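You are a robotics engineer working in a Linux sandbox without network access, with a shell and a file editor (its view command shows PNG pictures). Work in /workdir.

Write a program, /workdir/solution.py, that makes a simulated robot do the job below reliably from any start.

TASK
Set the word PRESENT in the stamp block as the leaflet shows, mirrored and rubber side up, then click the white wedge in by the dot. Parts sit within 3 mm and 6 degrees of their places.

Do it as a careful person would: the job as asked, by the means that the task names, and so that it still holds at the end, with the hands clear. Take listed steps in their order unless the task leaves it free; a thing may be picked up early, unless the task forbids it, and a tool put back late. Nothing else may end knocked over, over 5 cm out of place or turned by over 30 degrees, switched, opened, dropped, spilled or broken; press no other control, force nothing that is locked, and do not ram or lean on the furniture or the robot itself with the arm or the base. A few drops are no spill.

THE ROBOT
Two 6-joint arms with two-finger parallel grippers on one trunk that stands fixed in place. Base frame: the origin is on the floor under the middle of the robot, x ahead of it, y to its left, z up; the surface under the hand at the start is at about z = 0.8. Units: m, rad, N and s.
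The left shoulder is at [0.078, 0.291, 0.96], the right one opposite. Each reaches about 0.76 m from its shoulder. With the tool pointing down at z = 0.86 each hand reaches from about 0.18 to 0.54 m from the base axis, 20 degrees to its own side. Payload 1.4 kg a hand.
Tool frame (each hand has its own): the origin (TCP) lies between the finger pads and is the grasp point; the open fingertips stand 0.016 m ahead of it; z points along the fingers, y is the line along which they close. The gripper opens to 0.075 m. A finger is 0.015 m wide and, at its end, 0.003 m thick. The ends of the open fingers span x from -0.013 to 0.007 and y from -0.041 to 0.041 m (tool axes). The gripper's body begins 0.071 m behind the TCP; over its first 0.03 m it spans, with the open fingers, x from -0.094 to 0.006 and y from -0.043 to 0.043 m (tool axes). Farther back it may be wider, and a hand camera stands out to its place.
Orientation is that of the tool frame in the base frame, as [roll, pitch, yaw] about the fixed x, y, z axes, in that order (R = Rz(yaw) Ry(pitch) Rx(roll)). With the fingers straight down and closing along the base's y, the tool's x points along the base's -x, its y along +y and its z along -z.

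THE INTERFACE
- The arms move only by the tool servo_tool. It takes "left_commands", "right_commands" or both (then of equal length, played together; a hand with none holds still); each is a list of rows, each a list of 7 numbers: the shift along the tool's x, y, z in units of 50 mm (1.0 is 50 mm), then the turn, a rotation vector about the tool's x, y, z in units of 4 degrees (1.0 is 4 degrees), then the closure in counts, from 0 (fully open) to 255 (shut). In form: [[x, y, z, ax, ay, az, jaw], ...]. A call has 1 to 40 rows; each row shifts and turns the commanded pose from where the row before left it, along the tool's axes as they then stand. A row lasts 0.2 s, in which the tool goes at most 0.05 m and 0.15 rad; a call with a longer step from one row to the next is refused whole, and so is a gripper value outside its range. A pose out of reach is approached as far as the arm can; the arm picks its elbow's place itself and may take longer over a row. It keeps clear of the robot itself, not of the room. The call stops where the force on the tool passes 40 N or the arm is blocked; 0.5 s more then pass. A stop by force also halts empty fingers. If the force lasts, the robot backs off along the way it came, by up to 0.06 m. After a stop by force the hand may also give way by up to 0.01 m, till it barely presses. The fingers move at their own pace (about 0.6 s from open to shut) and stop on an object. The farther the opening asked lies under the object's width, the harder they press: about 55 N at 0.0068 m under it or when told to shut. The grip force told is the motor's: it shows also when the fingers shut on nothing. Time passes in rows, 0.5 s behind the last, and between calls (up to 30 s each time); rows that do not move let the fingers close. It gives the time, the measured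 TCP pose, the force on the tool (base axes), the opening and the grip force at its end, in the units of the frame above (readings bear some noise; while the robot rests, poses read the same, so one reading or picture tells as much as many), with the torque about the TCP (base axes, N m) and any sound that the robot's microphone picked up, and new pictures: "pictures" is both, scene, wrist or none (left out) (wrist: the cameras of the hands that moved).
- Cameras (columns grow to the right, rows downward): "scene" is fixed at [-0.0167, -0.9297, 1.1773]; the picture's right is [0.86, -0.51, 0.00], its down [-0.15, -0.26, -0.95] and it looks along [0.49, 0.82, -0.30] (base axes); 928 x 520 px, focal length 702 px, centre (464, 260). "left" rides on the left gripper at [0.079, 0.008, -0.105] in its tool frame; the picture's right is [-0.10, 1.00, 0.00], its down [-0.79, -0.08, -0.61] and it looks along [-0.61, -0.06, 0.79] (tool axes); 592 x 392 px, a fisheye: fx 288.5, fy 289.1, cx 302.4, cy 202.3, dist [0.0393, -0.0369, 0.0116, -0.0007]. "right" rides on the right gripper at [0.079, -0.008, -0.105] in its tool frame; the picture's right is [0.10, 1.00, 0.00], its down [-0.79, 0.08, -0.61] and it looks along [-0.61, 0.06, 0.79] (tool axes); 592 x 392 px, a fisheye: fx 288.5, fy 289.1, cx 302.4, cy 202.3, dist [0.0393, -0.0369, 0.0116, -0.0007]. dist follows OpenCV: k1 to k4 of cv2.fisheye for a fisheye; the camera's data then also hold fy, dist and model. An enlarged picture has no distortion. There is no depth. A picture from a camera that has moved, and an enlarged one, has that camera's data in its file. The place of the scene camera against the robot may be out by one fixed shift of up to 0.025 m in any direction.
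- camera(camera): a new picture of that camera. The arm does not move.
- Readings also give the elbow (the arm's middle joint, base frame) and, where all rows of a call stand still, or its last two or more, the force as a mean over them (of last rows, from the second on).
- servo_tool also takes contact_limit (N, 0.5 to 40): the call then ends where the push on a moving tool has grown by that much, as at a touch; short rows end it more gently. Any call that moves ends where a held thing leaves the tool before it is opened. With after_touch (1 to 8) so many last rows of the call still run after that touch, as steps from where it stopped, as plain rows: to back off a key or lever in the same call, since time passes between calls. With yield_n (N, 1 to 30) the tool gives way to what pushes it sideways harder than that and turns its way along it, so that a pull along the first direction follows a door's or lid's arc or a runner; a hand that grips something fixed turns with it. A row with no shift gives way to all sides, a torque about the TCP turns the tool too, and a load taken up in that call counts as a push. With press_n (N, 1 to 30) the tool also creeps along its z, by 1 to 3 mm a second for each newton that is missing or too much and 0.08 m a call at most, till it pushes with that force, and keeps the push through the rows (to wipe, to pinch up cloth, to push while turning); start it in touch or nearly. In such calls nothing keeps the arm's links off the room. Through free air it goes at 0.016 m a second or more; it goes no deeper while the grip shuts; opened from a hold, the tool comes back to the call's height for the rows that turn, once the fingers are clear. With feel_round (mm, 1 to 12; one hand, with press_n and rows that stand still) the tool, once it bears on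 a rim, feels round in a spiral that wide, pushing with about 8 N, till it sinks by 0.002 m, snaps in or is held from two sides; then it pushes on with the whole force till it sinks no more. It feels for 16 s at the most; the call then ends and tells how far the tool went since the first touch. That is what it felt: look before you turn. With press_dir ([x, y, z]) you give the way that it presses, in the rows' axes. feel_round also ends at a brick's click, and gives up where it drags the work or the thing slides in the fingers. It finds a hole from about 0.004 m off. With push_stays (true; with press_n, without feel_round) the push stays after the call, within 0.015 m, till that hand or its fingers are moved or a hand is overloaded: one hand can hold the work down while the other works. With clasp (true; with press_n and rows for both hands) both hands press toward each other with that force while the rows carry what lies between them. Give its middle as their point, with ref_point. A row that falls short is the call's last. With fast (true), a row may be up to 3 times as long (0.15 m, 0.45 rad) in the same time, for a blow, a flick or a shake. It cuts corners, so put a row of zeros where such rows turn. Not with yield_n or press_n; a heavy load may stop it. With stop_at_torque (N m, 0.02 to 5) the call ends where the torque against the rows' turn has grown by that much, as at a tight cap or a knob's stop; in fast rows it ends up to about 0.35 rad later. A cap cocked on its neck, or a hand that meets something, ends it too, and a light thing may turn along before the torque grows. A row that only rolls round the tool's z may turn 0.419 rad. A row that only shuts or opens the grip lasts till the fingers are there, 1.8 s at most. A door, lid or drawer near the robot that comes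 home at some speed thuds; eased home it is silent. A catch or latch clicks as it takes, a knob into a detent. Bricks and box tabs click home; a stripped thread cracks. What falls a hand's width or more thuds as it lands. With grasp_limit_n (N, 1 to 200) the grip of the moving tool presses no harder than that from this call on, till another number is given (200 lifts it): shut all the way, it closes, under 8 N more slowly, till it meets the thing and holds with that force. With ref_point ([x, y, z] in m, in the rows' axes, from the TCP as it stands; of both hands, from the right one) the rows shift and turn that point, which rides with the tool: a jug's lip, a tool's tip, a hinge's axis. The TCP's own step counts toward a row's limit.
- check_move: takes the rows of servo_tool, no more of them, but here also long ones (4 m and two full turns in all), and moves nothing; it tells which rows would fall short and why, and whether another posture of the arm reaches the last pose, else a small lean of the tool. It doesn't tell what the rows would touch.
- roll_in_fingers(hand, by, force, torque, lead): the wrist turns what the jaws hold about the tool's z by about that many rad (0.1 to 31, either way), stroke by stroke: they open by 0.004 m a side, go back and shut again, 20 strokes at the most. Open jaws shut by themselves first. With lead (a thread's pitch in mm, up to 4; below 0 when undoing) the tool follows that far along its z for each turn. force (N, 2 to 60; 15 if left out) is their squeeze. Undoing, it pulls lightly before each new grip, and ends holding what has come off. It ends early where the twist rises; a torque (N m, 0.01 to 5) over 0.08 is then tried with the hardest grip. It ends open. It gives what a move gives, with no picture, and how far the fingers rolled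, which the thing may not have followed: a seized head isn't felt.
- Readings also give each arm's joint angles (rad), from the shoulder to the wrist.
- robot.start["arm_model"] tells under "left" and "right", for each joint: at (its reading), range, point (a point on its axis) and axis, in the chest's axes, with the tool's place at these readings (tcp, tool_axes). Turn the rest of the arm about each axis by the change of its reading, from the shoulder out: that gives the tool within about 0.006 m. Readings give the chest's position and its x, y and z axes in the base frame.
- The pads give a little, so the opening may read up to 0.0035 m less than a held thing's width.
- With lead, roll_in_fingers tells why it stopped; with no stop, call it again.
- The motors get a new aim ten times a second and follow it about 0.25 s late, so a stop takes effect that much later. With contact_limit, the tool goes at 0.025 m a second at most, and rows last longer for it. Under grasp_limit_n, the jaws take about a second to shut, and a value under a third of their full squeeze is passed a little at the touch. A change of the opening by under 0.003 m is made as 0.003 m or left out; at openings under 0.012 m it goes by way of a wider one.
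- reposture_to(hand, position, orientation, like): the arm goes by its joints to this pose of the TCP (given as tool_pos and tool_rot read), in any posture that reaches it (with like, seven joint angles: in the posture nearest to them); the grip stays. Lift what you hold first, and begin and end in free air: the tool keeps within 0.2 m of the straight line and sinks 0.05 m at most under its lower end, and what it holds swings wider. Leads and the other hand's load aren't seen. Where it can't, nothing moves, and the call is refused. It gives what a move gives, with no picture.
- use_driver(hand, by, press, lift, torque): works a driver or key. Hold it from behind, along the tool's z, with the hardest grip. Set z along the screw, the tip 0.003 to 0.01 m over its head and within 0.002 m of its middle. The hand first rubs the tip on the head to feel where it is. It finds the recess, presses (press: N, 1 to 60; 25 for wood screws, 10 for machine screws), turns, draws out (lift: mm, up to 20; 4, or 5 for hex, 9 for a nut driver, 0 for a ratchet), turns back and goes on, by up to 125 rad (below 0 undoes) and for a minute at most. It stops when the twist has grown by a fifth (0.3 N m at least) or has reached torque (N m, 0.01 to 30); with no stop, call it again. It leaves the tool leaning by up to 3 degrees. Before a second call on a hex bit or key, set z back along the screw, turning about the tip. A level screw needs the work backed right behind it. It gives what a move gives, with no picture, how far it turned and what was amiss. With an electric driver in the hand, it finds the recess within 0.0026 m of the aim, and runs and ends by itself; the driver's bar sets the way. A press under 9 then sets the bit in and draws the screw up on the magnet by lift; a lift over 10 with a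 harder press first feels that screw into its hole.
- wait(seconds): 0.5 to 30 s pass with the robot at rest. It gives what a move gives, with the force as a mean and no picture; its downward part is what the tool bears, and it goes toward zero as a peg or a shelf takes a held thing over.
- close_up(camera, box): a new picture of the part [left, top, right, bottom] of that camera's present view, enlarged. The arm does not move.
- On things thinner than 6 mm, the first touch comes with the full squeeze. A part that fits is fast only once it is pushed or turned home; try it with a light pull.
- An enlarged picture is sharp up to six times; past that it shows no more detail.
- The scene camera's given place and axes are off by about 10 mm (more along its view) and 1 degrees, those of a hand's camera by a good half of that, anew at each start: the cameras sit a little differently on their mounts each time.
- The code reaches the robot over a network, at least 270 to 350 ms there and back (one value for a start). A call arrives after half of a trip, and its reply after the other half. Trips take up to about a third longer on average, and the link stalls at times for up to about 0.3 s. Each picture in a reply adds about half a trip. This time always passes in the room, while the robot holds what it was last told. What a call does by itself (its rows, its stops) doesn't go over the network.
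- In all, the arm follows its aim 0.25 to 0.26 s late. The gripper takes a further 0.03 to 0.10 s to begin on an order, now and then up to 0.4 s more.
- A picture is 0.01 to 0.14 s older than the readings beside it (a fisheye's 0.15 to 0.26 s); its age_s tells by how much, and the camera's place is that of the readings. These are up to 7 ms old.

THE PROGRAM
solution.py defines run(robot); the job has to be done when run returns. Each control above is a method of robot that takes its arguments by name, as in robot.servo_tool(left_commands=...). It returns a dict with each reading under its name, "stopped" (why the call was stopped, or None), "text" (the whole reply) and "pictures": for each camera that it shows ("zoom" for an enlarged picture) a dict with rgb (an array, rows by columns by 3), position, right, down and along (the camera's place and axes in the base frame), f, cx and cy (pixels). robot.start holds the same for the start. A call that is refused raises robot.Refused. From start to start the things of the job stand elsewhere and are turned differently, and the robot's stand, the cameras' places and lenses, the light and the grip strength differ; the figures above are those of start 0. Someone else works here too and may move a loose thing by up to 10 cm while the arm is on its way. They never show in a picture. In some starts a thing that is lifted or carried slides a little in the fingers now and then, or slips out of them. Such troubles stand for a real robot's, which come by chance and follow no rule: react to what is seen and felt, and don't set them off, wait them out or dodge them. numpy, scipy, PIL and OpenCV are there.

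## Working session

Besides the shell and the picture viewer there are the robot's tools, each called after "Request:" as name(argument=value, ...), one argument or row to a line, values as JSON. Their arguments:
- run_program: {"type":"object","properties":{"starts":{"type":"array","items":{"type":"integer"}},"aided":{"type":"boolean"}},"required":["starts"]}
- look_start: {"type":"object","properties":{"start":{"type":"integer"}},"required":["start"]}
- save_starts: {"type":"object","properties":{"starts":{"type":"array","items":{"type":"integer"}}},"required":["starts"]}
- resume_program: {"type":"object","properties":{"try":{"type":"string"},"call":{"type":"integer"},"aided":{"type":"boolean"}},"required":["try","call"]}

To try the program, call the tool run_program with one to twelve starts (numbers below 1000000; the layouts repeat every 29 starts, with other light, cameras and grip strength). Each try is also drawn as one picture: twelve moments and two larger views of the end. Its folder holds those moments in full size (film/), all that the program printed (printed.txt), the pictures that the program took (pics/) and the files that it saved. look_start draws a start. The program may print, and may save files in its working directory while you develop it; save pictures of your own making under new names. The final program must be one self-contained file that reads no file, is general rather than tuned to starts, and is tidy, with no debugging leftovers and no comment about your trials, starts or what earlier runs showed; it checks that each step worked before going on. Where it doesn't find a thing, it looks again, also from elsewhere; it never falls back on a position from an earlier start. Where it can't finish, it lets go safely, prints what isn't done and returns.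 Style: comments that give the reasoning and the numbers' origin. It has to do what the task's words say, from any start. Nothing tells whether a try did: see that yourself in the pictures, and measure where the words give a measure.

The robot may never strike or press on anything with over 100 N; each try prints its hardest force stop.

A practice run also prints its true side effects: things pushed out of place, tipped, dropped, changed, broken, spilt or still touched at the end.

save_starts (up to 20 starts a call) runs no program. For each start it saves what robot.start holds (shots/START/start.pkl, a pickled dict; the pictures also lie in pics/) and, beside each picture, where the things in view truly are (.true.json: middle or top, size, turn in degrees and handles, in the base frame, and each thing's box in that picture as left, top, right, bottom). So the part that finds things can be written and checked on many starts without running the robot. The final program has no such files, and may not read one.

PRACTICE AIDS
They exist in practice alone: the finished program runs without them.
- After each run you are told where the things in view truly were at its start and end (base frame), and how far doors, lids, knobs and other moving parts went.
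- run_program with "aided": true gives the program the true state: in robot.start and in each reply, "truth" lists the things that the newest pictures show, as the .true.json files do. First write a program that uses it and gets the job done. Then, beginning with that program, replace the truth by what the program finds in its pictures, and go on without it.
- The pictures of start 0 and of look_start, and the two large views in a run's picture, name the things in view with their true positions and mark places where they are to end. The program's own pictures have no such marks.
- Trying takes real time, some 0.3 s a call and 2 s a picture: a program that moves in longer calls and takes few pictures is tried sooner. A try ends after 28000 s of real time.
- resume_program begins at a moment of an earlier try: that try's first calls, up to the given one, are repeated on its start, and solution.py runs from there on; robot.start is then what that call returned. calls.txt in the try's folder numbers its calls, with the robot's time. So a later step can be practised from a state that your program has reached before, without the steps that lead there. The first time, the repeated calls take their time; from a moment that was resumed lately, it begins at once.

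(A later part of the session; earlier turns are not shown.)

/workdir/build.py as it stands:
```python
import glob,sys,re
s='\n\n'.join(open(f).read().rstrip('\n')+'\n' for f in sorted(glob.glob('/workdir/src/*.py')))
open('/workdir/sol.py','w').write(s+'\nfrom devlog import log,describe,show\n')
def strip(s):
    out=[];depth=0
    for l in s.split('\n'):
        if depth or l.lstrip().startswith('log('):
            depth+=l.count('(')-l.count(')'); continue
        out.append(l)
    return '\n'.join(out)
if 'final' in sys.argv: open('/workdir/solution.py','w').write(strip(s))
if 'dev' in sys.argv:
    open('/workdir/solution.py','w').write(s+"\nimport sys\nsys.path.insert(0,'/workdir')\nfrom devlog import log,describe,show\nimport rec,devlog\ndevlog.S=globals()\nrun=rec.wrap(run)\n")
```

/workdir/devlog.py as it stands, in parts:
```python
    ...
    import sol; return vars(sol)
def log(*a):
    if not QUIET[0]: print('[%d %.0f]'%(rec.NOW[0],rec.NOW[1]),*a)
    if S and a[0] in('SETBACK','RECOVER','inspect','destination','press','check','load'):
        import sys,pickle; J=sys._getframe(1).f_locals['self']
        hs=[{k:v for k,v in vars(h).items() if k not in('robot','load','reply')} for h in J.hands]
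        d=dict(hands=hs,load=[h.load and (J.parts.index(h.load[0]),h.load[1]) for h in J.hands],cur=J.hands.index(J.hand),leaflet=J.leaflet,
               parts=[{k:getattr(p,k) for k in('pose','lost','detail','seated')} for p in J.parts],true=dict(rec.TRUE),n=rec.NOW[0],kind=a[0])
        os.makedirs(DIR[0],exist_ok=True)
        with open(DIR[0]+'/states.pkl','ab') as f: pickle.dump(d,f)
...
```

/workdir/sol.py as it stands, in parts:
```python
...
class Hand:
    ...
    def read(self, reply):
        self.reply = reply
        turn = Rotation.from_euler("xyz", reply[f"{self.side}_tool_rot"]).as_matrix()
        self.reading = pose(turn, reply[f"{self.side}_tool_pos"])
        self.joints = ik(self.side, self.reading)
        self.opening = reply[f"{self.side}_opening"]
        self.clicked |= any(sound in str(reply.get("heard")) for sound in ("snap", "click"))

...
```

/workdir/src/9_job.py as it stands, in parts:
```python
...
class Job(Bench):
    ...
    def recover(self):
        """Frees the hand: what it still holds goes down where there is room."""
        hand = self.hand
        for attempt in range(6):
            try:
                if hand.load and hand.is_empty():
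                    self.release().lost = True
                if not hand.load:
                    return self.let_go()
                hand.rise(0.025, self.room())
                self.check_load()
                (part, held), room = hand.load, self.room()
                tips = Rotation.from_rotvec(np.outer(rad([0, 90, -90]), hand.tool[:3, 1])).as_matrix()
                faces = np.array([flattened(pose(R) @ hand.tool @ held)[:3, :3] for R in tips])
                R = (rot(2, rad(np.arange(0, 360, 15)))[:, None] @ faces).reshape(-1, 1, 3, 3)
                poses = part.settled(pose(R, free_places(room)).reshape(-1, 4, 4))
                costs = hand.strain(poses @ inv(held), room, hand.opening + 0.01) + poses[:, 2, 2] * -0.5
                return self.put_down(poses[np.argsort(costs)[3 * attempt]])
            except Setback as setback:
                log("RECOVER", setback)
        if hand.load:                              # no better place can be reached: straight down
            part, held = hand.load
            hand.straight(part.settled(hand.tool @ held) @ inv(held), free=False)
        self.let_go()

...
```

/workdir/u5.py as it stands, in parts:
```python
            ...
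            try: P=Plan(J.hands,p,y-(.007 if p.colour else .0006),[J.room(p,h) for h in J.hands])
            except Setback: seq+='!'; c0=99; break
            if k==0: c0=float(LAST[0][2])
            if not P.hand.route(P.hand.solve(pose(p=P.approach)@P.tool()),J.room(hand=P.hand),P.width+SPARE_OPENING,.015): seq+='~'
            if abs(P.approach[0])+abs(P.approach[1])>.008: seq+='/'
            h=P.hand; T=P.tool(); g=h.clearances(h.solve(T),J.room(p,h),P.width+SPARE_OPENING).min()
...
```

```bash
cd /workdir && cat src/4_find.py src/5_scene.py
```

```text
# ---------------------------------------------------------------------------------------------
# Finding a part's pose
# ---------------------------------------------------------------------------------------------

def resting_turns(leaning):
    """Orientations 15 degrees apart: flat on each face and, if leaning, also resting on an edge."""
    tilts = rad(np.arange(0, 360, 15 if leaning else 90))
    turns = np.concatenate([rot(0, tilts), rot(1, tilts), rot(1, np.pi / 2) @ rot(2, tilts)])
    turns = turns[np.unique(turns[:, 2].round(3) + 0.0, axis=0, return_index=True)[1]]
    return (rot(2, rad(np.arange(0, 360, 15)))[:, None] @ turns).reshape(-1, 3, 3)


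def lean(T):
    """The angle by which a part is off resting flat on a face."""
    return np.arccos(np.abs(T[..., 2, :3]).max(-1).clip(0, 1))


def flattened(T, up=UP):
    """The pose turned the shortest way until a face looks straight up."""
    along = up @ T[:3, :3]
    axis = np.abs(along).argmax()
    about = unit(np.cross(T[:3, axis] * np.sign(along[axis]), up))
    turn = Rotation.from_rotvec(about * np.arccos(min(1, abs(along[axis])))).as_matrix()
    return pose(turn @ T[:3, :3], T[:3, 3])


def by_a_step(point, radius):
    """Whether a part within radius (mm) of the point could lean on a step of the ground."""
    span = np.linspace(-1, 1, 5) * (radius + 14) / 1000
    return np.ptp(ground(point + grid(span, span, [0]))) > 0


def facing(part, eyes):
    """For eyes in the part's frame: which edges show, which of them border it, and how squarely
    each spot is seen."""
    turned = np.einsum("...ei,efi->...ef", unit(eyes[..., None, :] - part.edges[:, :3]), part.faces) > 0.05
    one, both = turned[..., 0] != turned[..., 1], turned.all(-1)
    shown = np.select([part.kinds == CORNER, part.kinds == LETTER_TOP], [one | both, one & turned[..., 1]], both)
    square = np.einsum("...si,si->...s", unit(eyes[..., None, :] - part.spots), part.normals).clip(0)
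    return shown, one & (part.kinds == CORNER), square


def feature_maps(view, part, axes, distance, half, solids):
    """A square of the picture, as a camera with these axes would show it at a pixel to the
    millimetre: four maps of likeness, then eight of straight sharp edges, one for each direction."""
    span = (np.arange(6 * half + 3) - 3 * half - 1) / 3000          # worked out three times finer
    points = view.eye + np.stack(np.broadcast_arrays(span, span[:, None], distance), -1) @ axes.T
    pixels = view.pixels(points)
    tone = sample(view.tone, pixels)
    size = (2 * half + 1,) * 2
    maps = [cv2.resize(m, size, interpolation=cv2.INTER_AREA) for m in view.likeness(tone ** 2 - 4, part.colour)]
    dx, dy = (cv2.Sobel(tone, -1, *order, scale=1 / 8) for order in ((1, 0), (0, 1)))
    for angle in np.arange(8) * np.pi / 8:
        c, s = np.cos(angle), np.sin(angle)
        y, x = np.mgrid[-6:7, -6:7]
        line = np.exp(-0.5 * ((x * c + y * s) / 0.6) ** 2 - 0.5 * ((y * c - x * s) / 3) ** 2)
        line = (line / line.sum()).astype(np.float32)
        across = norm(cv2.filter2D(dy * np.float32(c) - dx * np.float32(s), -1, line.T[::-1]), axis=-1)
        along = cv2.filter2D(norm(dx * np.float32(c) + dy * np.float32(s), axis=-1), -1, line.T[::-1])
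        sharp = (across - blur(across, 4)).clip(0)                  # leaves out soft shadows
        maps.append(blur(cv2.dilate(sharp / (sharp + along + 0.02), np.ones((3, 3))), 1.5)[1::3, 1::3])
    maps = np.array(maps, np.float32)
    seen = view.sees(points[1::3, 1::3].reshape(-1, 3), solids).reshape(size)
    return np.where(seen, maps, np.float32([0.5] * 4 + [0.2] * 8)[:, None, None])


def rough_poses(view, part, turns, near, radius, solids=()):
    """Slides the part in each orientation over the picture as a template, within radius (mm) of a
    point. Gives each one's best score and pose; how far off it is, this cannot tell."""
    ahead = unit(near - view.eye)
    right = unit(np.cross(ahead, view.pose[:3, 1]))
    axes, distance = np.c_[right, np.cross(ahead, right), ahead], norm(near - view.eye)
    half = radius + 24                             # no part reaches 24 mm from its middle
    maps = feature_maps(view, part, axes, distance, half, solids)

    def project(points):
        local = points @ np.swapaxes(turns, 1, 2) @ axes
        return local[..., :2] * 1000 * distance / (distance + local[..., 2:])

    shown, border, square = facing(part, (view.eye - near) @ turns)
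    places = project(part.edges[:, :3])
    along = project(part.edges[:, :3] + 1e-4 * part.edges[:, 3:]) - places
    direction = np.round(np.arctan2(along[..., 1], along[..., 0]) * 8 / np.pi).astype(int) % 8
    length = shown * norm(along, axis=-1)
    terms = [(places, 4 + direction, length / length.sum(1, keepdims=True)),
             (project(part.spots), part.shows, square / square.sum(1, keepdims=True) * (1 if part.colour else 0.3))]
    if part.colour:
        terms.append((places + 2 * unit(places), OUTSIDE, 0.6 * border / border.sum(1, keepdims=True)))
    side = 2 * half + 1
    cells = np.hstack([(kind * side + half + at[..., 1].round()) * side + half + at[..., 0].round()
                       for at, kind, _ in terms]).astype(int)
    weights = np.hstack([weight for _, _, weight in terms])
    rows, columns = np.nonzero(weights)
    used, which = np.unique(cells[rows, columns], return_inverse=True)
    templates = sparse.csr_matrix((weights[rows, columns].astype(np.float32), (rows, which)))
    shifts = np.array([s for s in product(range(-radius, radius + 1), repeat=2) if np.hypot(*s) <= radius])
    scores = templates @ maps.ravel()[used[:, None] + shifts @ [1, side]]
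    rays = np.c_[shifts[scores.argmax(1)] / 1000, np.full(len(turns), distance)] @ axes.T
    return scores.max(1), pose(turns, view.eye + rays)


def difference(part, A, B):
    """How far the part's corners lie apart between two poses."""
    corners = grid((-1, 1), (-1, 1), (-1, 1)) * part.half
    twins = [corners, corners * [-1, -1, 1]][:1 + part.symmetric]
    return min(norm(apply(A, corners) - apply(B, twin), axis=-1).max() for twin in twins)


def ranked(entries):
    """Tuples that begin with a score, the highest first."""
    return sorted(entries, key=lambda entry: -entry[0])


def distinct(part, found):
    """Pairs of score and pose, the best first, without those that nearly repeat a better one."""
    kept = []
    for score, T in ranked(found):
        if all(difference(part, T, other) > 0.005 for _, other in kept):
            kept.append((score, T))
    return kept


def shown_edges(view, part, T, solids):
    """The indices of the part's edge points that the view shows, and which of them border it."""
    eye = apply(inv(T), [view.eye])[0]
    shown, border, _ = facing(part, eye)
    shown &= ~hidden(eye, part.edges[:, :3], part.pieces)
    shown[shown] = view.sees(apply(T, part.edges[shown, :3]), solids)
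    return np.flatnonzero(shown), border[shown]


def match_edges(view, part, T, solids, reach):
    """Looks within reach (mm) of each shown edge point for an edge with the right colours on its
    two sides. Gives the offsets (mm), their slopes, how clear each find is and how much it counts."""
    shown, border = shown_edges(view, part, T, solids)
    edges, kinds, (wall, floor) = part.edges[shown], part.kinds[shown], np.swapaxes(part.faces[shown], 0, 1)
    scale = view.scale(T[:3, 3])
    pixels, normals = view.edge_normals(T, edges)
    # The normals are to point away from the body's colour, or away from the dark letter.
    inward = np.where((kinds == PLATE_FOOT)[:, None], wall - floor, np.where((kinds == LETTER_FOOT)[:, None], floor - wall, -wall - floor))
    normals *= -np.sign(((view.pixels(apply(T, edges[:, :3] + 1e-4 * inward)) - pixels) * normals).sum(1))[:, None]

    width = (0.55 if part.colour else 1.1) * scale                 # pixels; the wedge's edges are faint but long
    reach, beside = max(1.5, reach * scale), max(1.5, width)
    step = max(0.5, reach / 14)
    side = int(np.ceil(beside / step))
    count = int(np.ceil(reach / step)) + 1
    offsets = np.arange(-count - side, count + side + 1) * step
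    tones = profiles(view.tone, pixels, normals, offsets, 1.1 * width)
    slope = norm(np.gradient(tones, step, axis=1), axis=-1)
    steepness = slope[:, side:-side]
    body, light = view.likeness(tones ** 2 - 4, part.colour)[BODY], np.log(tones.mean(-1))
    inner, outer = body[:, :-2 * side], body[:, 2 * side:]
    crease, letter = ((kinds == CORNER) & ~border)[:, None], (kinds >= LETTER_FOOT)[:, None]
    if part.colour:
        right = np.where(crease, inner * outer, inner * (1 - 0.85 * outer))
        right = np.where(letter, (1 - inner) * ramp(light[:, 2 * side:] - light[:, :-2 * side], 0, 0.12), right)
        worth = np.where(crease[:, 0], 0.4, 1)     # light may fall alike on the two faces of a crease
    else:
        # The white wedge takes on the tints round it, and the paper is white too. But its edges
        # are sharp, which shadows and the marks on the paper are not.
        right = 0.6 + 0.4 * np.where(crease, np.maximum(inner, outer), inner * (1 - 0.5 * outer))
        steepness = (steepness - 0.65 * (slope[:, :-2 * side] + slope[:, 2 * side:])).clip(0)
        # The crease of a face seen edge-on would only count that face's outline twice.
        sight = unit(apply(inv(T), [view.eye]) - edges[:, :3])
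        worth = np.where(crease[:, 0], 0.8 * ramp(np.minimum((sight * wall).sum(1), (sight * floor).sum(1)), 0.08, 0.25), 1)
    offset, height = nearest_peak(steepness * (0.03 + right), offsets[side:-side], 0.7 * reach)
    at = np.arange(len(offset)), np.round(offset / step).astype(int).clip(-count, count) + count
    clarity = ramp(steepness[at] / view.grain, 1.5, 5) * ramp(right[at], 0.05, 0.5)
    return offset / scale, view.edge_slopes(T, edges, pixels, normals) / scale, clarity, worth * min(1, scale / 3)


def fit_part(view, part, T, rule, prior, solids, reaches=(2.5, 1.5, 1.0, 0.7)):
    """The pose near T whose edges fit the picture, drawn by prior to the pose that rule(T) gives."""
    for reach in reaches:
        offsets, slopes, clarity, worth = match_edges(view, part, T, solids, reach)
        R, aim = T[:3, :3], rule(T)
        slopes = (slopes.reshape(-1, 2, 3) @ R.T).reshape(-1, 6)
        pull = untwist(pose(aim[:3, :3] @ R.T, aim[:3, 3] - T[:3, 3]))
        step, _ = robust_step(slopes, offsets, 0.3 * clarity * worth, reach / 3, prior, pull)
        T = pose(twist(step)[:3, :3] @ R, T[:3, 3] + step[:3])
    return T


def fit_resting(view, part, T, solids):
    """Refines the pose of a part that lies on the ground, flat or leaning as it is in T."""
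    if lean(T) > 0.05:
        T = fit_part(view, part, T, part.settled, firmness((0.01, 0.01, 0.002, 0.2, 0.2, 0.3)), solids)
    if lean(T) <= 0.05:
        T = fit_part(view, part, T, lambda A: part.settled(flattened(A)),
                     firmness((0.01, 0.01, 0.0005, 0.01, 0.01, 0.3)), solids)
    return T


def edge_share(view, part, T, solids):
    """The share of the part's edges that the picture shows just where this pose has them."""
    offsets, _, clarity, worth = match_edges(view, part, T, solids, 1.0)
    offsets = np.abs(offsets) * min(1, view.scale(T[:3, 3]) / 2)
    near = ramp(offsets, 0.6, 0.25) if part.colour else ramp(offsets, 0.45, 0.15)
    return clarity * near @ worth / (worth.sum() + 8)              # a few points alone prove little


def face_share(view, part, T, solids):
    """The share of the part's faces that look as they should: a stamp's in their colours, which
    end at its outline; the wedge's plain, whatever tint they take on."""
    scale = view.scale(T[:3, 3])
    _, border, weights = facing(part, apply(inv(T), [view.eye])[0])
    points = apply(T, part.spots)
    if part.colour:
        rim = apply(T, part.edges[border, :3])
        ahead, outward = unit(T[:3, 3] - view.eye), rim - T[:3, 3]
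        points = np.vstack([points, rim + 0.0015 * unit(outward - np.outer(outward @ ahead, ahead))])
        shows, weights = np.r_[part.shows, [OUTSIDE] * len(rim)], np.r_[weights, [0.5] * len(rim)]
        right = view.likeness(sample(view.rgb, view.pixels(points)), part.colour)[shows, np.arange(len(points))]
    else:
        ring = view.pixels(points)[:, None] + max(1, scale) * rot(2, np.arange(6) * np.pi / 3)[:, :2, 0]
        right = ramp(norm(sample(view.tone, ring).std(1), axis=-1), 0.5, 0.2)
    weights = weights * view.sees(points, solids) * min(1, scale / 3)
    return right @ weights / (weights.sum() + 4)


def merit(view, part, T, solids):
    """One score for a resting pose. Faces count only as far as edges bear them out, for paper is
    plain all over; and leaning is less likely than lying flat."""
    edges = edge_share(view, part, T, solids)
    if not part.colour:
        # One face of the wedge passes for all of it seen head-on, so a pose counts the more, the
        # more faces it turns to the camera.
        edges *= 0.6 + 0.4 * ramp(np.abs(unit(apply(inv(T), [view.eye]))), 0.08, 0.25).mean()
    return (edges + min(face_share(view, part, T, solids), edges + 0.25)) / 2 - 0.03 * (lean(T) > 0.1)


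def locate(view, part, near, radius, solids):
    """Resting poses within radius (mm) of a point, as pairs of score and pose, the best first."""
    def refined(T):
        T = fit_resting(view, part, T, solids)
        return merit(view, part, T, solids), T

    leaning, eye = by_a_step(near, radius), view.eye
    scores, poses = rough_poses(view, part, resting_turns(leaning), near, radius)
    starts = []
    for T in poses[np.argsort(0.02 * (lean(poses) > 0.1) - scores)[:400]]:
        ray = T[:3, 3] - eye
        for _ in range(3):                         # along the line of sight, onto what it rests on
            T[:3, 3] = eye + ray * (part.settled(T)[2, 3] - eye[2]) / ray[2]
        if all(difference(part, T, other) > 0.005 for other in starts):
            starts.append(T)
            if len(starts) == (16 if leaning else 7):
                break
    found = ranked(map(refined, starts))
    # The same box may also lie the other way round.
    return distinct(part, found + [refined(found[0][1] @ pose(rot(axis, np.pi))) for axis in range(3)])


def locate_held(view, part, tool, held, solids):
    """How well a held part's edges fit and its pose in the tool frame, given where it was before."""
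    def refine(start, spread, reaches):
        T = fit_part(view, part, start, lambda _: start, firmness(spread, tool[:3, :3]), solids, reaches)
        return edge_share(view, part, T, solids), inv(tool) @ T

    before = tool @ held
    stayed = refine(before, (0.0005, 0.0005, 0.0005, 0.01, 0.015, 0.01), (1.2, 0.7, 0.7))
    # Between flat pads it can only slide along them and turn about the line of closing.
    play = 0.02 if np.abs(held[1, :3]).max() > 0.97 else 0.15
    turns = (tool @ pose(rot(1, rad(np.arange(-60, 61, 6)))) @ held)[:, :3, :3]
    scores, poses = rough_poses(view, part, turns, before[:3, 3], 10, solids)
    starts = [before, *poses[np.argsort(-scores)[:4]]]
    if stayed[0] < 0.7:                            # the block's colour can mislead the template
        aside = unit(np.cross(tool[:3, 1], view.eye - before[:3, 3]))
        starts += [pose(turns[k], before[:3, 3] + shift * aside) for k in (6, 8, 10, 12, 14) for shift in (-0.004, 0, 0.004)]
    slid = [refine(T, (0.003, 0.001, 0.003, play, 0.1, play), (2, 1.5, 1, 0.7, 0.7)) for T in starts]
    # In the shadow over the slot a false pose can gain a tenth, the more the farther it may go;
    # a true slip gains far more.
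    gains = [score - stayed[0] - 0.08 - 10 * difference(part, now, held) for score, now in slid]
    return slid[np.argmax(gains)] if max(gains) > 0 else stayed


def locate_near(view, part, T, solids):
    """Score and pose of a part that still lies as in T, but may seem shifted by the arm's error.
    It is not put back on the ground: from a flat angle that would magnify the error."""
    shifted = rough_poses(view, part, T[None, :3, :3], T[:3, 3], 8, solids)[1][0]
    prior = firmness((0.0015, 0.0015, 0.0015, 0.02, 0.02, 0.08))
    poses = [fit_part(view, part, start, lambda _: start, prior, solids) for start in (T, shifted)]
    return ranked((merit(view, part, A, solids), A) for A in poses)[0]
# ---------------------------------------------------------------------------------------------
# Finding the fingers, the block, the leaflet and the loose parts
# ---------------------------------------------------------------------------------------------

# A finger's outline as its camera sees it (tool frame, y from the finger's inner face): down the
# outer front edge, across the tip and back up the inner rear edge.
FINGER_OUTLINE = np.array([[7.6, 20.3, -45], [6.5, 7.6, -11.7], [6.0, 3.0, 16], [6.0, 0.4, 16],
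                           [-6.7, 0.4, 16.3], [-31.5, 0.4, -18]]) / 1000


def fit_mount(picture, side, opening):
    """The camera's true pose in the tool frame, from the open fingers' outlines; None if unclear."""
    corners = FINGER_OUTLINE + [0, opening / 2, 0]
    edges = np.vstack([segment(a, b, 0.002) for a, b in zip(corners, corners[1:])])
    edges = np.vstack([edges, edges * [1, -1, 1, -1, 1, -1]])
    view = View(picture, nominal_mount(side), [])
    light = view.tone.mean(2)
    pixels, normals = view.edge_normals(np.eye(4), edges)
    inward = view.pixels(np.c_[np.full(len(edges), -0.005), np.sign(edges[:, 1]) * (opening / 2 + 0.006),
                               np.full(len(edges), -0.02)]) - pixels
    outward = -np.sign(np.median((inward * normals).sum(1)))
    # The mount may be out by some 5 mm, and by more along the view: try all shifts to 3 times that.
    shifts = grid(np.arange(-14, 15), np.arange(-14, 15), np.arange(-24, 25, 3)) / 1000 @ view.pose[:3, :3].T
    places, beside = view.pixels(edges[::3, :3] + shifts[:, None]), 1.5 * outward * normals[::3]
    contrast = (sample(light, places + beside) - sample(light, places - beside)).clip(-1, 3).mean(1)
    T = pose(p=shifts[contrast.argmax()])
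    for reach in (3, 2, 1.5, 1.5):
        pixels, normals = view.edge_normals(T, edges)
        offsets = np.arange(-reach - 1, reach + 1.1, 0.25)
        rise = np.gradient(profiles(light, pixels, normals, offsets), axis=1) * 4 * outward
        offset, steepness = nearest_peak(rise, offsets, reach)
        slopes = view.edge_slopes(T, edges, pixels, normals)
        step, _ = robust_step(slopes, offset, 0.3 * ramp(steepness, 0.1, 1), reach / 5,
                              firmness([0.02] * 3 + [0.01] * 3), untwist(inv(T)))
        T = T @ twist(step)
    fitting = (np.abs(offset - slopes @ step) < 0.5) & (steepness > 0.3)
    return inv(T) @ view.pose if fitting.mean() > 0.65 else None


def plan_view(view, xs, ys, z):
    """The picture laid onto a level plane, rows along x: its points, colours and what is seen."""
    points = grid(xs, ys, [z])
    shape = (len(xs), len(ys))
    return (points.reshape(shape + (3,)), sample(view.rgb, view.pixels(points)).reshape(shape + (3,)),
            view.sees(points).reshape(shape))


def guess_block(view):
    """Likely poses of the block in a view posed in the base frame: a reddish bar on a yellowish board."""
    cell = 0.004
    points, rgb, seen = plan_view(view, np.arange(0.15, 0.85, cell), np.arange(-0.55, 0.55, cell), 0.8 - TABLE_Z - 0.01)
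    logs = np.log(rgb + 6)
    red = (logs[..., 0] - logs[..., 1]).clip(0, 0.45)
    yellow = (logs[..., 0] - logs[..., 2]).clip(0, 0.45)
    red, yellow = (np.where(seen, m, m[seen].mean()).astype(np.float32) for m in (red, yellow))
    found = []
    for yaw in rad(np.arange(-30, 31, 6)):
        x, y, _ = (grid(np.arange(-45, 46), np.arange(-72, 73), [0]) * cell @ rot(2, yaw)).T.reshape(3, 91, 145)
        score = 0
        for image, outside in ((red, np.maximum(np.abs(x) - BLOCK_X, np.abs(y) - BLOCK_Y)),
                               (yellow, np.maximum(np.abs(x - BOARD_MID) - BOARD_X, np.abs(y) - BOARD_Y))):
            inner, ring = outside < 0, (outside > 0.005) & (outside < 0.035)
            score = score + cv2.filter2D(image, -1, (inner / inner.sum() - ring / ring.sum()).astype(np.float32))
        best = np.unravel_index(score.argmax(), score.shape)
        found.append((score[best], pose(rot(2, yaw), points[best] + 0.01 * UP)))
    return [T for _, T in ranked(found)[:3]]


def slide_along(view, T, solids, spread):
    """The long edges fit as well at any shift along the slot, so the short ones are tried at each."""
    edges = FIXTURE.edges[FIXTURE.short]
    edges = edges[~hidden(view.eye, apply(T, edges[:, :3]), carried(T, solids))]
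    shifts = np.arange(-80, 81) * 0.0005
    poses = T @ pose(p=np.outer(shifts, (0, 1, 0)))
    points = apply(poses, edges[:, :3])
    pixels = view.pixels(points)
    across = unit(view.pixels(apply(poses, edges[:, :3] + 1e-4 * edges[:, 3:])) - pixels)[..., ::-1] * [0.7, -0.7]
    steepness = norm(sample(view.tone, pixels + across) - sample(view.tone, pixels - across), axis=-1) / 1.4
    seen = view.sees(points.reshape(-1, 3)).reshape(steepness.shape)
    votes = (seen * (ramp(steepness, 0.1, 0.6) - 0.3)).sum(1)
    # A shift has to win six points more than staying does, and yet more if it is beyond the spread.
    return poses[(votes - 6 * ramp(np.abs(shifts), 0, 0.004) - 0.15 * (shifts / spread) ** 2).argmax()]


def fit_fixture(view, covariance, solids, rough, ends):
    """How the block and board seem displaced in a view, the covariance of that, and the share of
    their edges that fit. If rough, their colours first draw the fit in from 30 pixels away.
    Without ends, only the edges along the slot are used."""
    T, prior = np.eye(4), np.linalg.inv(covariance)
    logs = np.log(view.tone ** 2 + 4)
    red, yellow = (logs[..., 0] - logs[..., 1]).clip(0, 0.45), (logs[..., 0] - logs[..., 2]).clip(-0.1, 0.4)
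    for reach in (30, 24, 16, 10) * rough + (6, 4, 5, 3, 3):
        if reach == 5 and ends:
            T = slide_along(view, T, solids, np.sqrt(covariance[1, 1]))
        ok = view.sees(apply(T, FIXTURE.edges[:, :3]), carried(T, solids)) & (ends | ~FIXTURE.short)
        if reach > 6:                              # only where the block and the board end
            far = (np.cross(FIXTURE.edges[:, 3:], UP) * (view.eye - FIXTURE.edges[:, :3])).sum(1) < 0
            ok &= np.isin(FIXTURE.names, ("foot", "board foot")) | np.isin(FIXTURE.names, ("rim", "board")) & far
        if ok.sum() < 30:
            return np.eye(4), covariance, 0.0
        edges = FIXTURE.edges[ok]
        pixels, normals = view.edge_normals(T, edges)
        if reach > 6:
            offsets = np.arange(-reach - 5.0, reach + 5.5)
            of_board = np.isin(FIXTURE.names[ok], ("board", "board foot"))[:, None]
            sums = np.where(of_board, *(profiles(m, pixels, normals, offsets) for m in (yellow, red))).cumsum(1)
            rise = (sums[:, :-10] + sums[:, 10:] - 2 * sums[:, 5:-5]) / 5
            offset, height = nearest_peak(rise, offsets[5:-5] + 0.5, reach)
            weights, scale = ramp(height, 0, 0.12) ** 2, reach / 6
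        else:
            offset, steepness = find_edges(view, pixels, normals, reach)
            weights, scale = ramp(steepness, 0, 0.6) ** 2, reach / 4
        slopes = view.edge_slopes(T, edges, pixels, normals)
        # Neighbouring points of an edge err alike, so five count as one.
        step, information = robust_step(slopes, offset, weights / 5, scale, prior, untwist(inv(T)))
        T = T @ twist(step)
    fits, short = (np.abs(offset - slopes @ step) < 1) & (weights > 0.1), FIXTURE.short[ok]
    share = min((fits[kind].sum() + 4) / (kind.sum() + 5) for kind in (short, ~short))
    return T, np.linalg.inv(information), share


# The leaflet's stand (origin in the middle of its foot): a sheet that leans back by 30 degrees.
LEAFLET_FOOT, LEAFLET_LENGTH, LEAFLET_HALF = -0.099, 0.309, 0.21
# Its brown drawings of the block, as corners in mm: to the left of its middle, and up the sheet.
LEAFLET_DRAWINGS = [[(192, 212), (102, 201), (105, 173), (194, 187)], [(87, 200), (-203, 200), (-203, 152), (87, 160)],
                    [(197, 77), (118, 69), (124, 17), (197, 26)], [(88, 103), (-48, 87), (-45, 45), (90, 63)],
                    [(-62, 88), (-199, 88), (-199, 49), (-62, 49)]]


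def find_leaflet(views):
    """The pose of the leaflet's stand beside the board, and how well its drawings match."""
    across, up, _ = grid(np.arange(-200, 201, 12), np.arange(8, 240, 12), [0]).T
    brown = np.array([any(cv2.pointPolygonTest(np.float32(d), (a, u), False) > 0 for d in LEAFLET_DRAWINGS)
                      for a, u in zip(across, up)]) * 1.0
    sheet = np.c_[LEAFLET_FOOT + up / 2000, across / 1000, 0.002 + up / 1000 * np.cos(rad(30))]
    centre = np.array([-0.04, -0.5, 0.0])
    for span in ((0.13, 0.12, 0.27), (0.02, 0.02, 0.05)):
        places = centre + grid(*(np.linspace(-s, s, 13) for s in span))
        poses = pose(rot(2, places[:, 2]), np.c_[places[:, :2], np.full(len(places), TABLE_Z)])
        points = apply(poses, sheet)
        match = 0
        for view in views:
            pixels = view.pixels(points)
            chroma, brightness = view.chroma(sample(blur(view.rgb, 1.5), pixels))
            height, width = view.rgb.shape[:2]
            seen = (brightness > -1.3) & (np.abs(pixels - [width / 2, height / 2]) < [width / 2, height / 2]).all(-1)
            looks_brown = ramp(chroma[..., 0], 0.06, 0.18)
            match = match + (seen * (looks_brown - 0.3) * (brown - brown.mean())).mean(1) / brown.var()
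        centre = places[match.argmax()]
    return poses[match.argmax()], match.max()


def colour_spots(view, colours):
    """For each colour, the places on or round the board where the picture shows a patch of it
    that is about as large as a part. The wedge (None) stands out only against the board."""
    cell = 0.002
    points, rgb, seen = plan_view(view, np.arange(-0.26, 0.2, cell), np.arange(-0.36, 0.36, cell), -0.016)
    found = {}
    for colour in colours:
        patch = view.likeness(rgb, colour)[BODY] * seen
        if colour is None:
            behind = view.eye + (points - view.eye) * (BOARD_Z - view.eye[2]) / (-0.016 - view.eye[2])
            patch *= (ground(behind) > TABLE_Z) * (norm(view.chroma(rgb)[0], axis=-1) < 0.2)
            patch = cv2.morphologyEx(patch, cv2.MORPH_OPEN, np.ones((3, 3)))
        if colour == "orange":                     # the block's brown is much the same hue
            patch *= 1 - 0.8 * hidden(view.eye, (points - 0.007 * UP).reshape(-1, 3), FIXTURE.solids[1:], 0.002).reshape(seen.shape)
        amount = blur(patch, 0.008 / cell)
        peaks = (amount == cv2.dilate(amount, np.ones((11, 11)))) & (amount > 0.1)
        found[colour] = points[peaks][np.argsort(-amount[peaks])[:3]]
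    return found
```

```bash
cd /workdir && cat > lint.py <<'E'
"""poor man's pyflakes: undefined globals, unused locals, unused globals/methods, attribute names never defined"""
import ast,sys,builtins,symtable,re
src=open(sys.argv[1]).read(); tree=ast.parse(src)
top=symtable.symtable(src,'x','exec')
G={s.get_name() for s in top.get_symbols() if s.is_assigned() or s.is_imported() or s.is_namespace()}
used=set()
def walk(t):
    for s in t.get_symbols():
        if s.is_global() and s.is_referenced():
            used.add(s.get_name())
            if s.get_name() not in G and not hasattr(builtins,s.get_name()): print('undefined',s.get_name(),'in',t.get_name())
    for c in t.get_children(): walk(c)
walk(top)
print('unused globals',G-used-{s.get_name() for s in top.get_symbols() if s.is_referenced()})
for f in ast.walk(tree):
    if isinstance(f,ast.FunctionDef):
        st={n.id for n in ast.walk(f) if isinstance(n,ast.Name) and isinstance(n.ctx,ast.Store)}|{a.arg for a in f.args.args}
        ld={n.id for n in ast.walk(f) if isinstance(n,ast.Name) and isinstance(n.ctx,ast.Load)}
        if st-ld-{'_','self'}: print('unused local',f.name,st-ld-{'_','self'})
defs={f.name for c in ast.walk(tree) if isinstance(c,ast.ClassDef) for f in c.body if isinstance(f,ast.FunctionDef)}
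stores={n.attr for n in ast.walk(tree) if isinstance(n,ast.Attribute) and isinstance(n.ctx,ast.Store)}
loads={n.attr for n in ast.walk(tree) if isinstance(n,ast.Attribute) and isinstance(n.ctx,ast.Load)}
print('unused attrs',(defs|stores)-loads-{'__init__'})
own={n.attr for n in ast.walk(tree) if isinstance(n,ast.Attribute) and isinstance(n.value,ast.Name) and n.value.id in('self','hand','part','plan','view','job','other','wedge','room','zoom','left','right','either','stamp')}
print('unknown attrs',own-defs-stores)
print('long lines',[(i+1,len(l)) for i,l in enumerate(src.split('\n')) if len(l)>130 and not l.lstrip().startswith('log(')])
E
python3 build.py final && cp solution.py final_test.py && python3 lint.py final_test.py; python3 build.py dev && cp sol.py sol_012.py; cat rec.py | head -80
```

```text
"""dev wrapper: logs every call+reply (pictures by file reference) and redirects prints to log.txt"""
import pickle,sys,os,glob,time,numpy as np,cv2,traceback
NOW=[0,0.]; TRUE={}; LIMIT=[1300]
STD=('stopped','text','t','truth','pictures','taken')
def note(r):
    if 'truth' in r and r.get('pictures'):
        TRUE['all']=r['truth']
        for t in r['truth']:
            if t['name']=='stamp block': TRUE['B']=(np.array(t['centre'])+[0,0,.012],t['yaw'])
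    odd={k:v for k,v in r.items() if k not in STD and not k.startswith(('left_','right_','chest','head pan','stops so')) and 'times; it' not in k and 'joints allow' not in k}
    if odd or r.get('stopped'): print('[%d] ODD'%NOW[0],r.get('stopped'),odd)
class Rec:
    def __init__(s,robot):
        s._r=robot; s.start=robot.start; s.Refused=robot.Refused; s._f=open('rec.pkl','wb'); s._n=0; s.n=0
        s._dump('start',{},robot.start)
    def _dump(s,name,kw,r):
        r=dict(r); pics={}
        for k,p in r.get('pictures',{}).items():
            p=dict(p); p['rgb']=cv2.imencode('.png',p['rgb'],[cv2.IMWRITE_PNG_COMPRESSION,1])[1]; pics[k]=p
        r['pictures']=pics
        pickle.dump((name,kw,r),s._f); s._f.flush()
    def note(s,**kw): pickle.dump(('note',kw,{'pictures':{}}),s._f)
    def __getattr__(s,name):
        f=getattr(s._r,name)
        def g(**kw):
            s.n+=1
            try: r=f(**kw)
            except s.Refused as e:
                s._dump(name,kw,{'refused':str(e)}); print('REFUSED',name,e); raise
            NOW[0]=s.n; NOW[1]=r.get('t',NOW[1]); s._dump(name,kw,r); note(r)
            if NOW[1]>LIMIT[0]: raise RuntimeError('dev time limit')
            return r
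        return g
def load(d):
    out=[]
    with open(d+'/rec.pkl','rb') as f:
        while True:
            try: out.append(pickle.load(f))
            except Exception: break
    return out
def decode(r):
    r=dict(r); r['pictures']={k:dict(p,rgb=cv2.imdecode(p['rgb'],1)) for k,p in r['pictures'].items()}; return r
def wrap(fn):
    def run(robot):
        out=sys.stdout; sys.stdout=open('log.txt','w',buffering=1); t=time.time(); c=time.process_time()
        try: fn(Rec(robot))
        except Exception: traceback.print_exc(file=sys.stdout); print(traceback.format_exc()[-600:],file=out)
        finally:
            print('real %.0f s, cpu %.0f s, %d MB'%(time.time()-t,time.process_time()-c,__import__('resource').getrusage(0).ru_maxrss/1e3)); sys.stdout.close(); sys.stdout=out
            print(''.join(open('log.txt').readlines()[-2:])[-300:])
    return run

class Replay:
    """plays a recorded try back to the program"""
    class Refused(Exception): pass
    class End(BaseException): pass
    def __init__(s,d,stop=10**9):
        s.L=[x for x in load(d) if x[0]!='note']; s.start=decode(s.L[0][2]); s.n=0; s.stop=stop
    def __getattr__(s,name):
        def g(**kw):
            s.n+=1
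            if s.n>=len(s.L) or s.n>s.stop: raise s.End('end')
            n,k,r=s.L[s.n]
            if n!=name: raise s.End('diverged at %d: %s for %s'%(s.n,name,n))
            if 'refused' in r: raise s.Refused(r['refused'])
            NOW[0]=s.n; NOW[1]=r.get('t',NOW[1]); note(r); return decode(r)
        return gTraceback (most recent call last):
  File "/workdir/lint.py", line 3, in <module>
    src=open(sys.argv[1]).read(); tree=ast.parse(src)
                                       ~~~~~~~~~^^^^^
    return compile(source, filename, mode, flags,
                   _feature_version=feature_version, optimize=optimize)
  File "<unknown>", line 1912
    if hand.load:                              # no better place can be reached: straight down
IndentationError: expected an indented block after 'except' statement on line 1911
```

```bash
cd /workdir && python3 - <<'E'
p='src/9_job.py'
s=open(p).read()
s=s.replace('''            except Setback as setback:
                log("RECOVER", setback)
''','''            except Setback:
                log("RECOVER")
                continue
''')
open(p,'w').write(s)
p='devlog.py'
s=open(p).read()
s=s.replace('''def log(*a):
''','''def log(*a):
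    if a==('RECOVER',): a+=(__import__('sys').exc_info()[1],)
''')
open(p,'w').write(s)
E
python3 build.py final && cp solution.py final_test.py && python3 lint.py final_test.py; python3 build.py dev && cp sol.py sol_012.py
```

```text
unused globals {'run'}
unused local match_edges {'height'}
unused attrs set()
unknown attrs set()
long lines [(647, 139), (959, 132), (1671, 137), (1736, 136)]
```

```bash
cd /workdir && sed -i 's/    offset, height = nearest_peak(steepness \* (0.03 + right)/    offset, _ = nearest_peak(steepness * (0.03 + right)/' src/4_find.py && python3 build.py dev && cp sol.py sol_012.py && df -h /workdir | tail -1 && du -sh runs
```

```text
/dev/vda        252G  7.0G   75G   9% /
5.0G	runs
```

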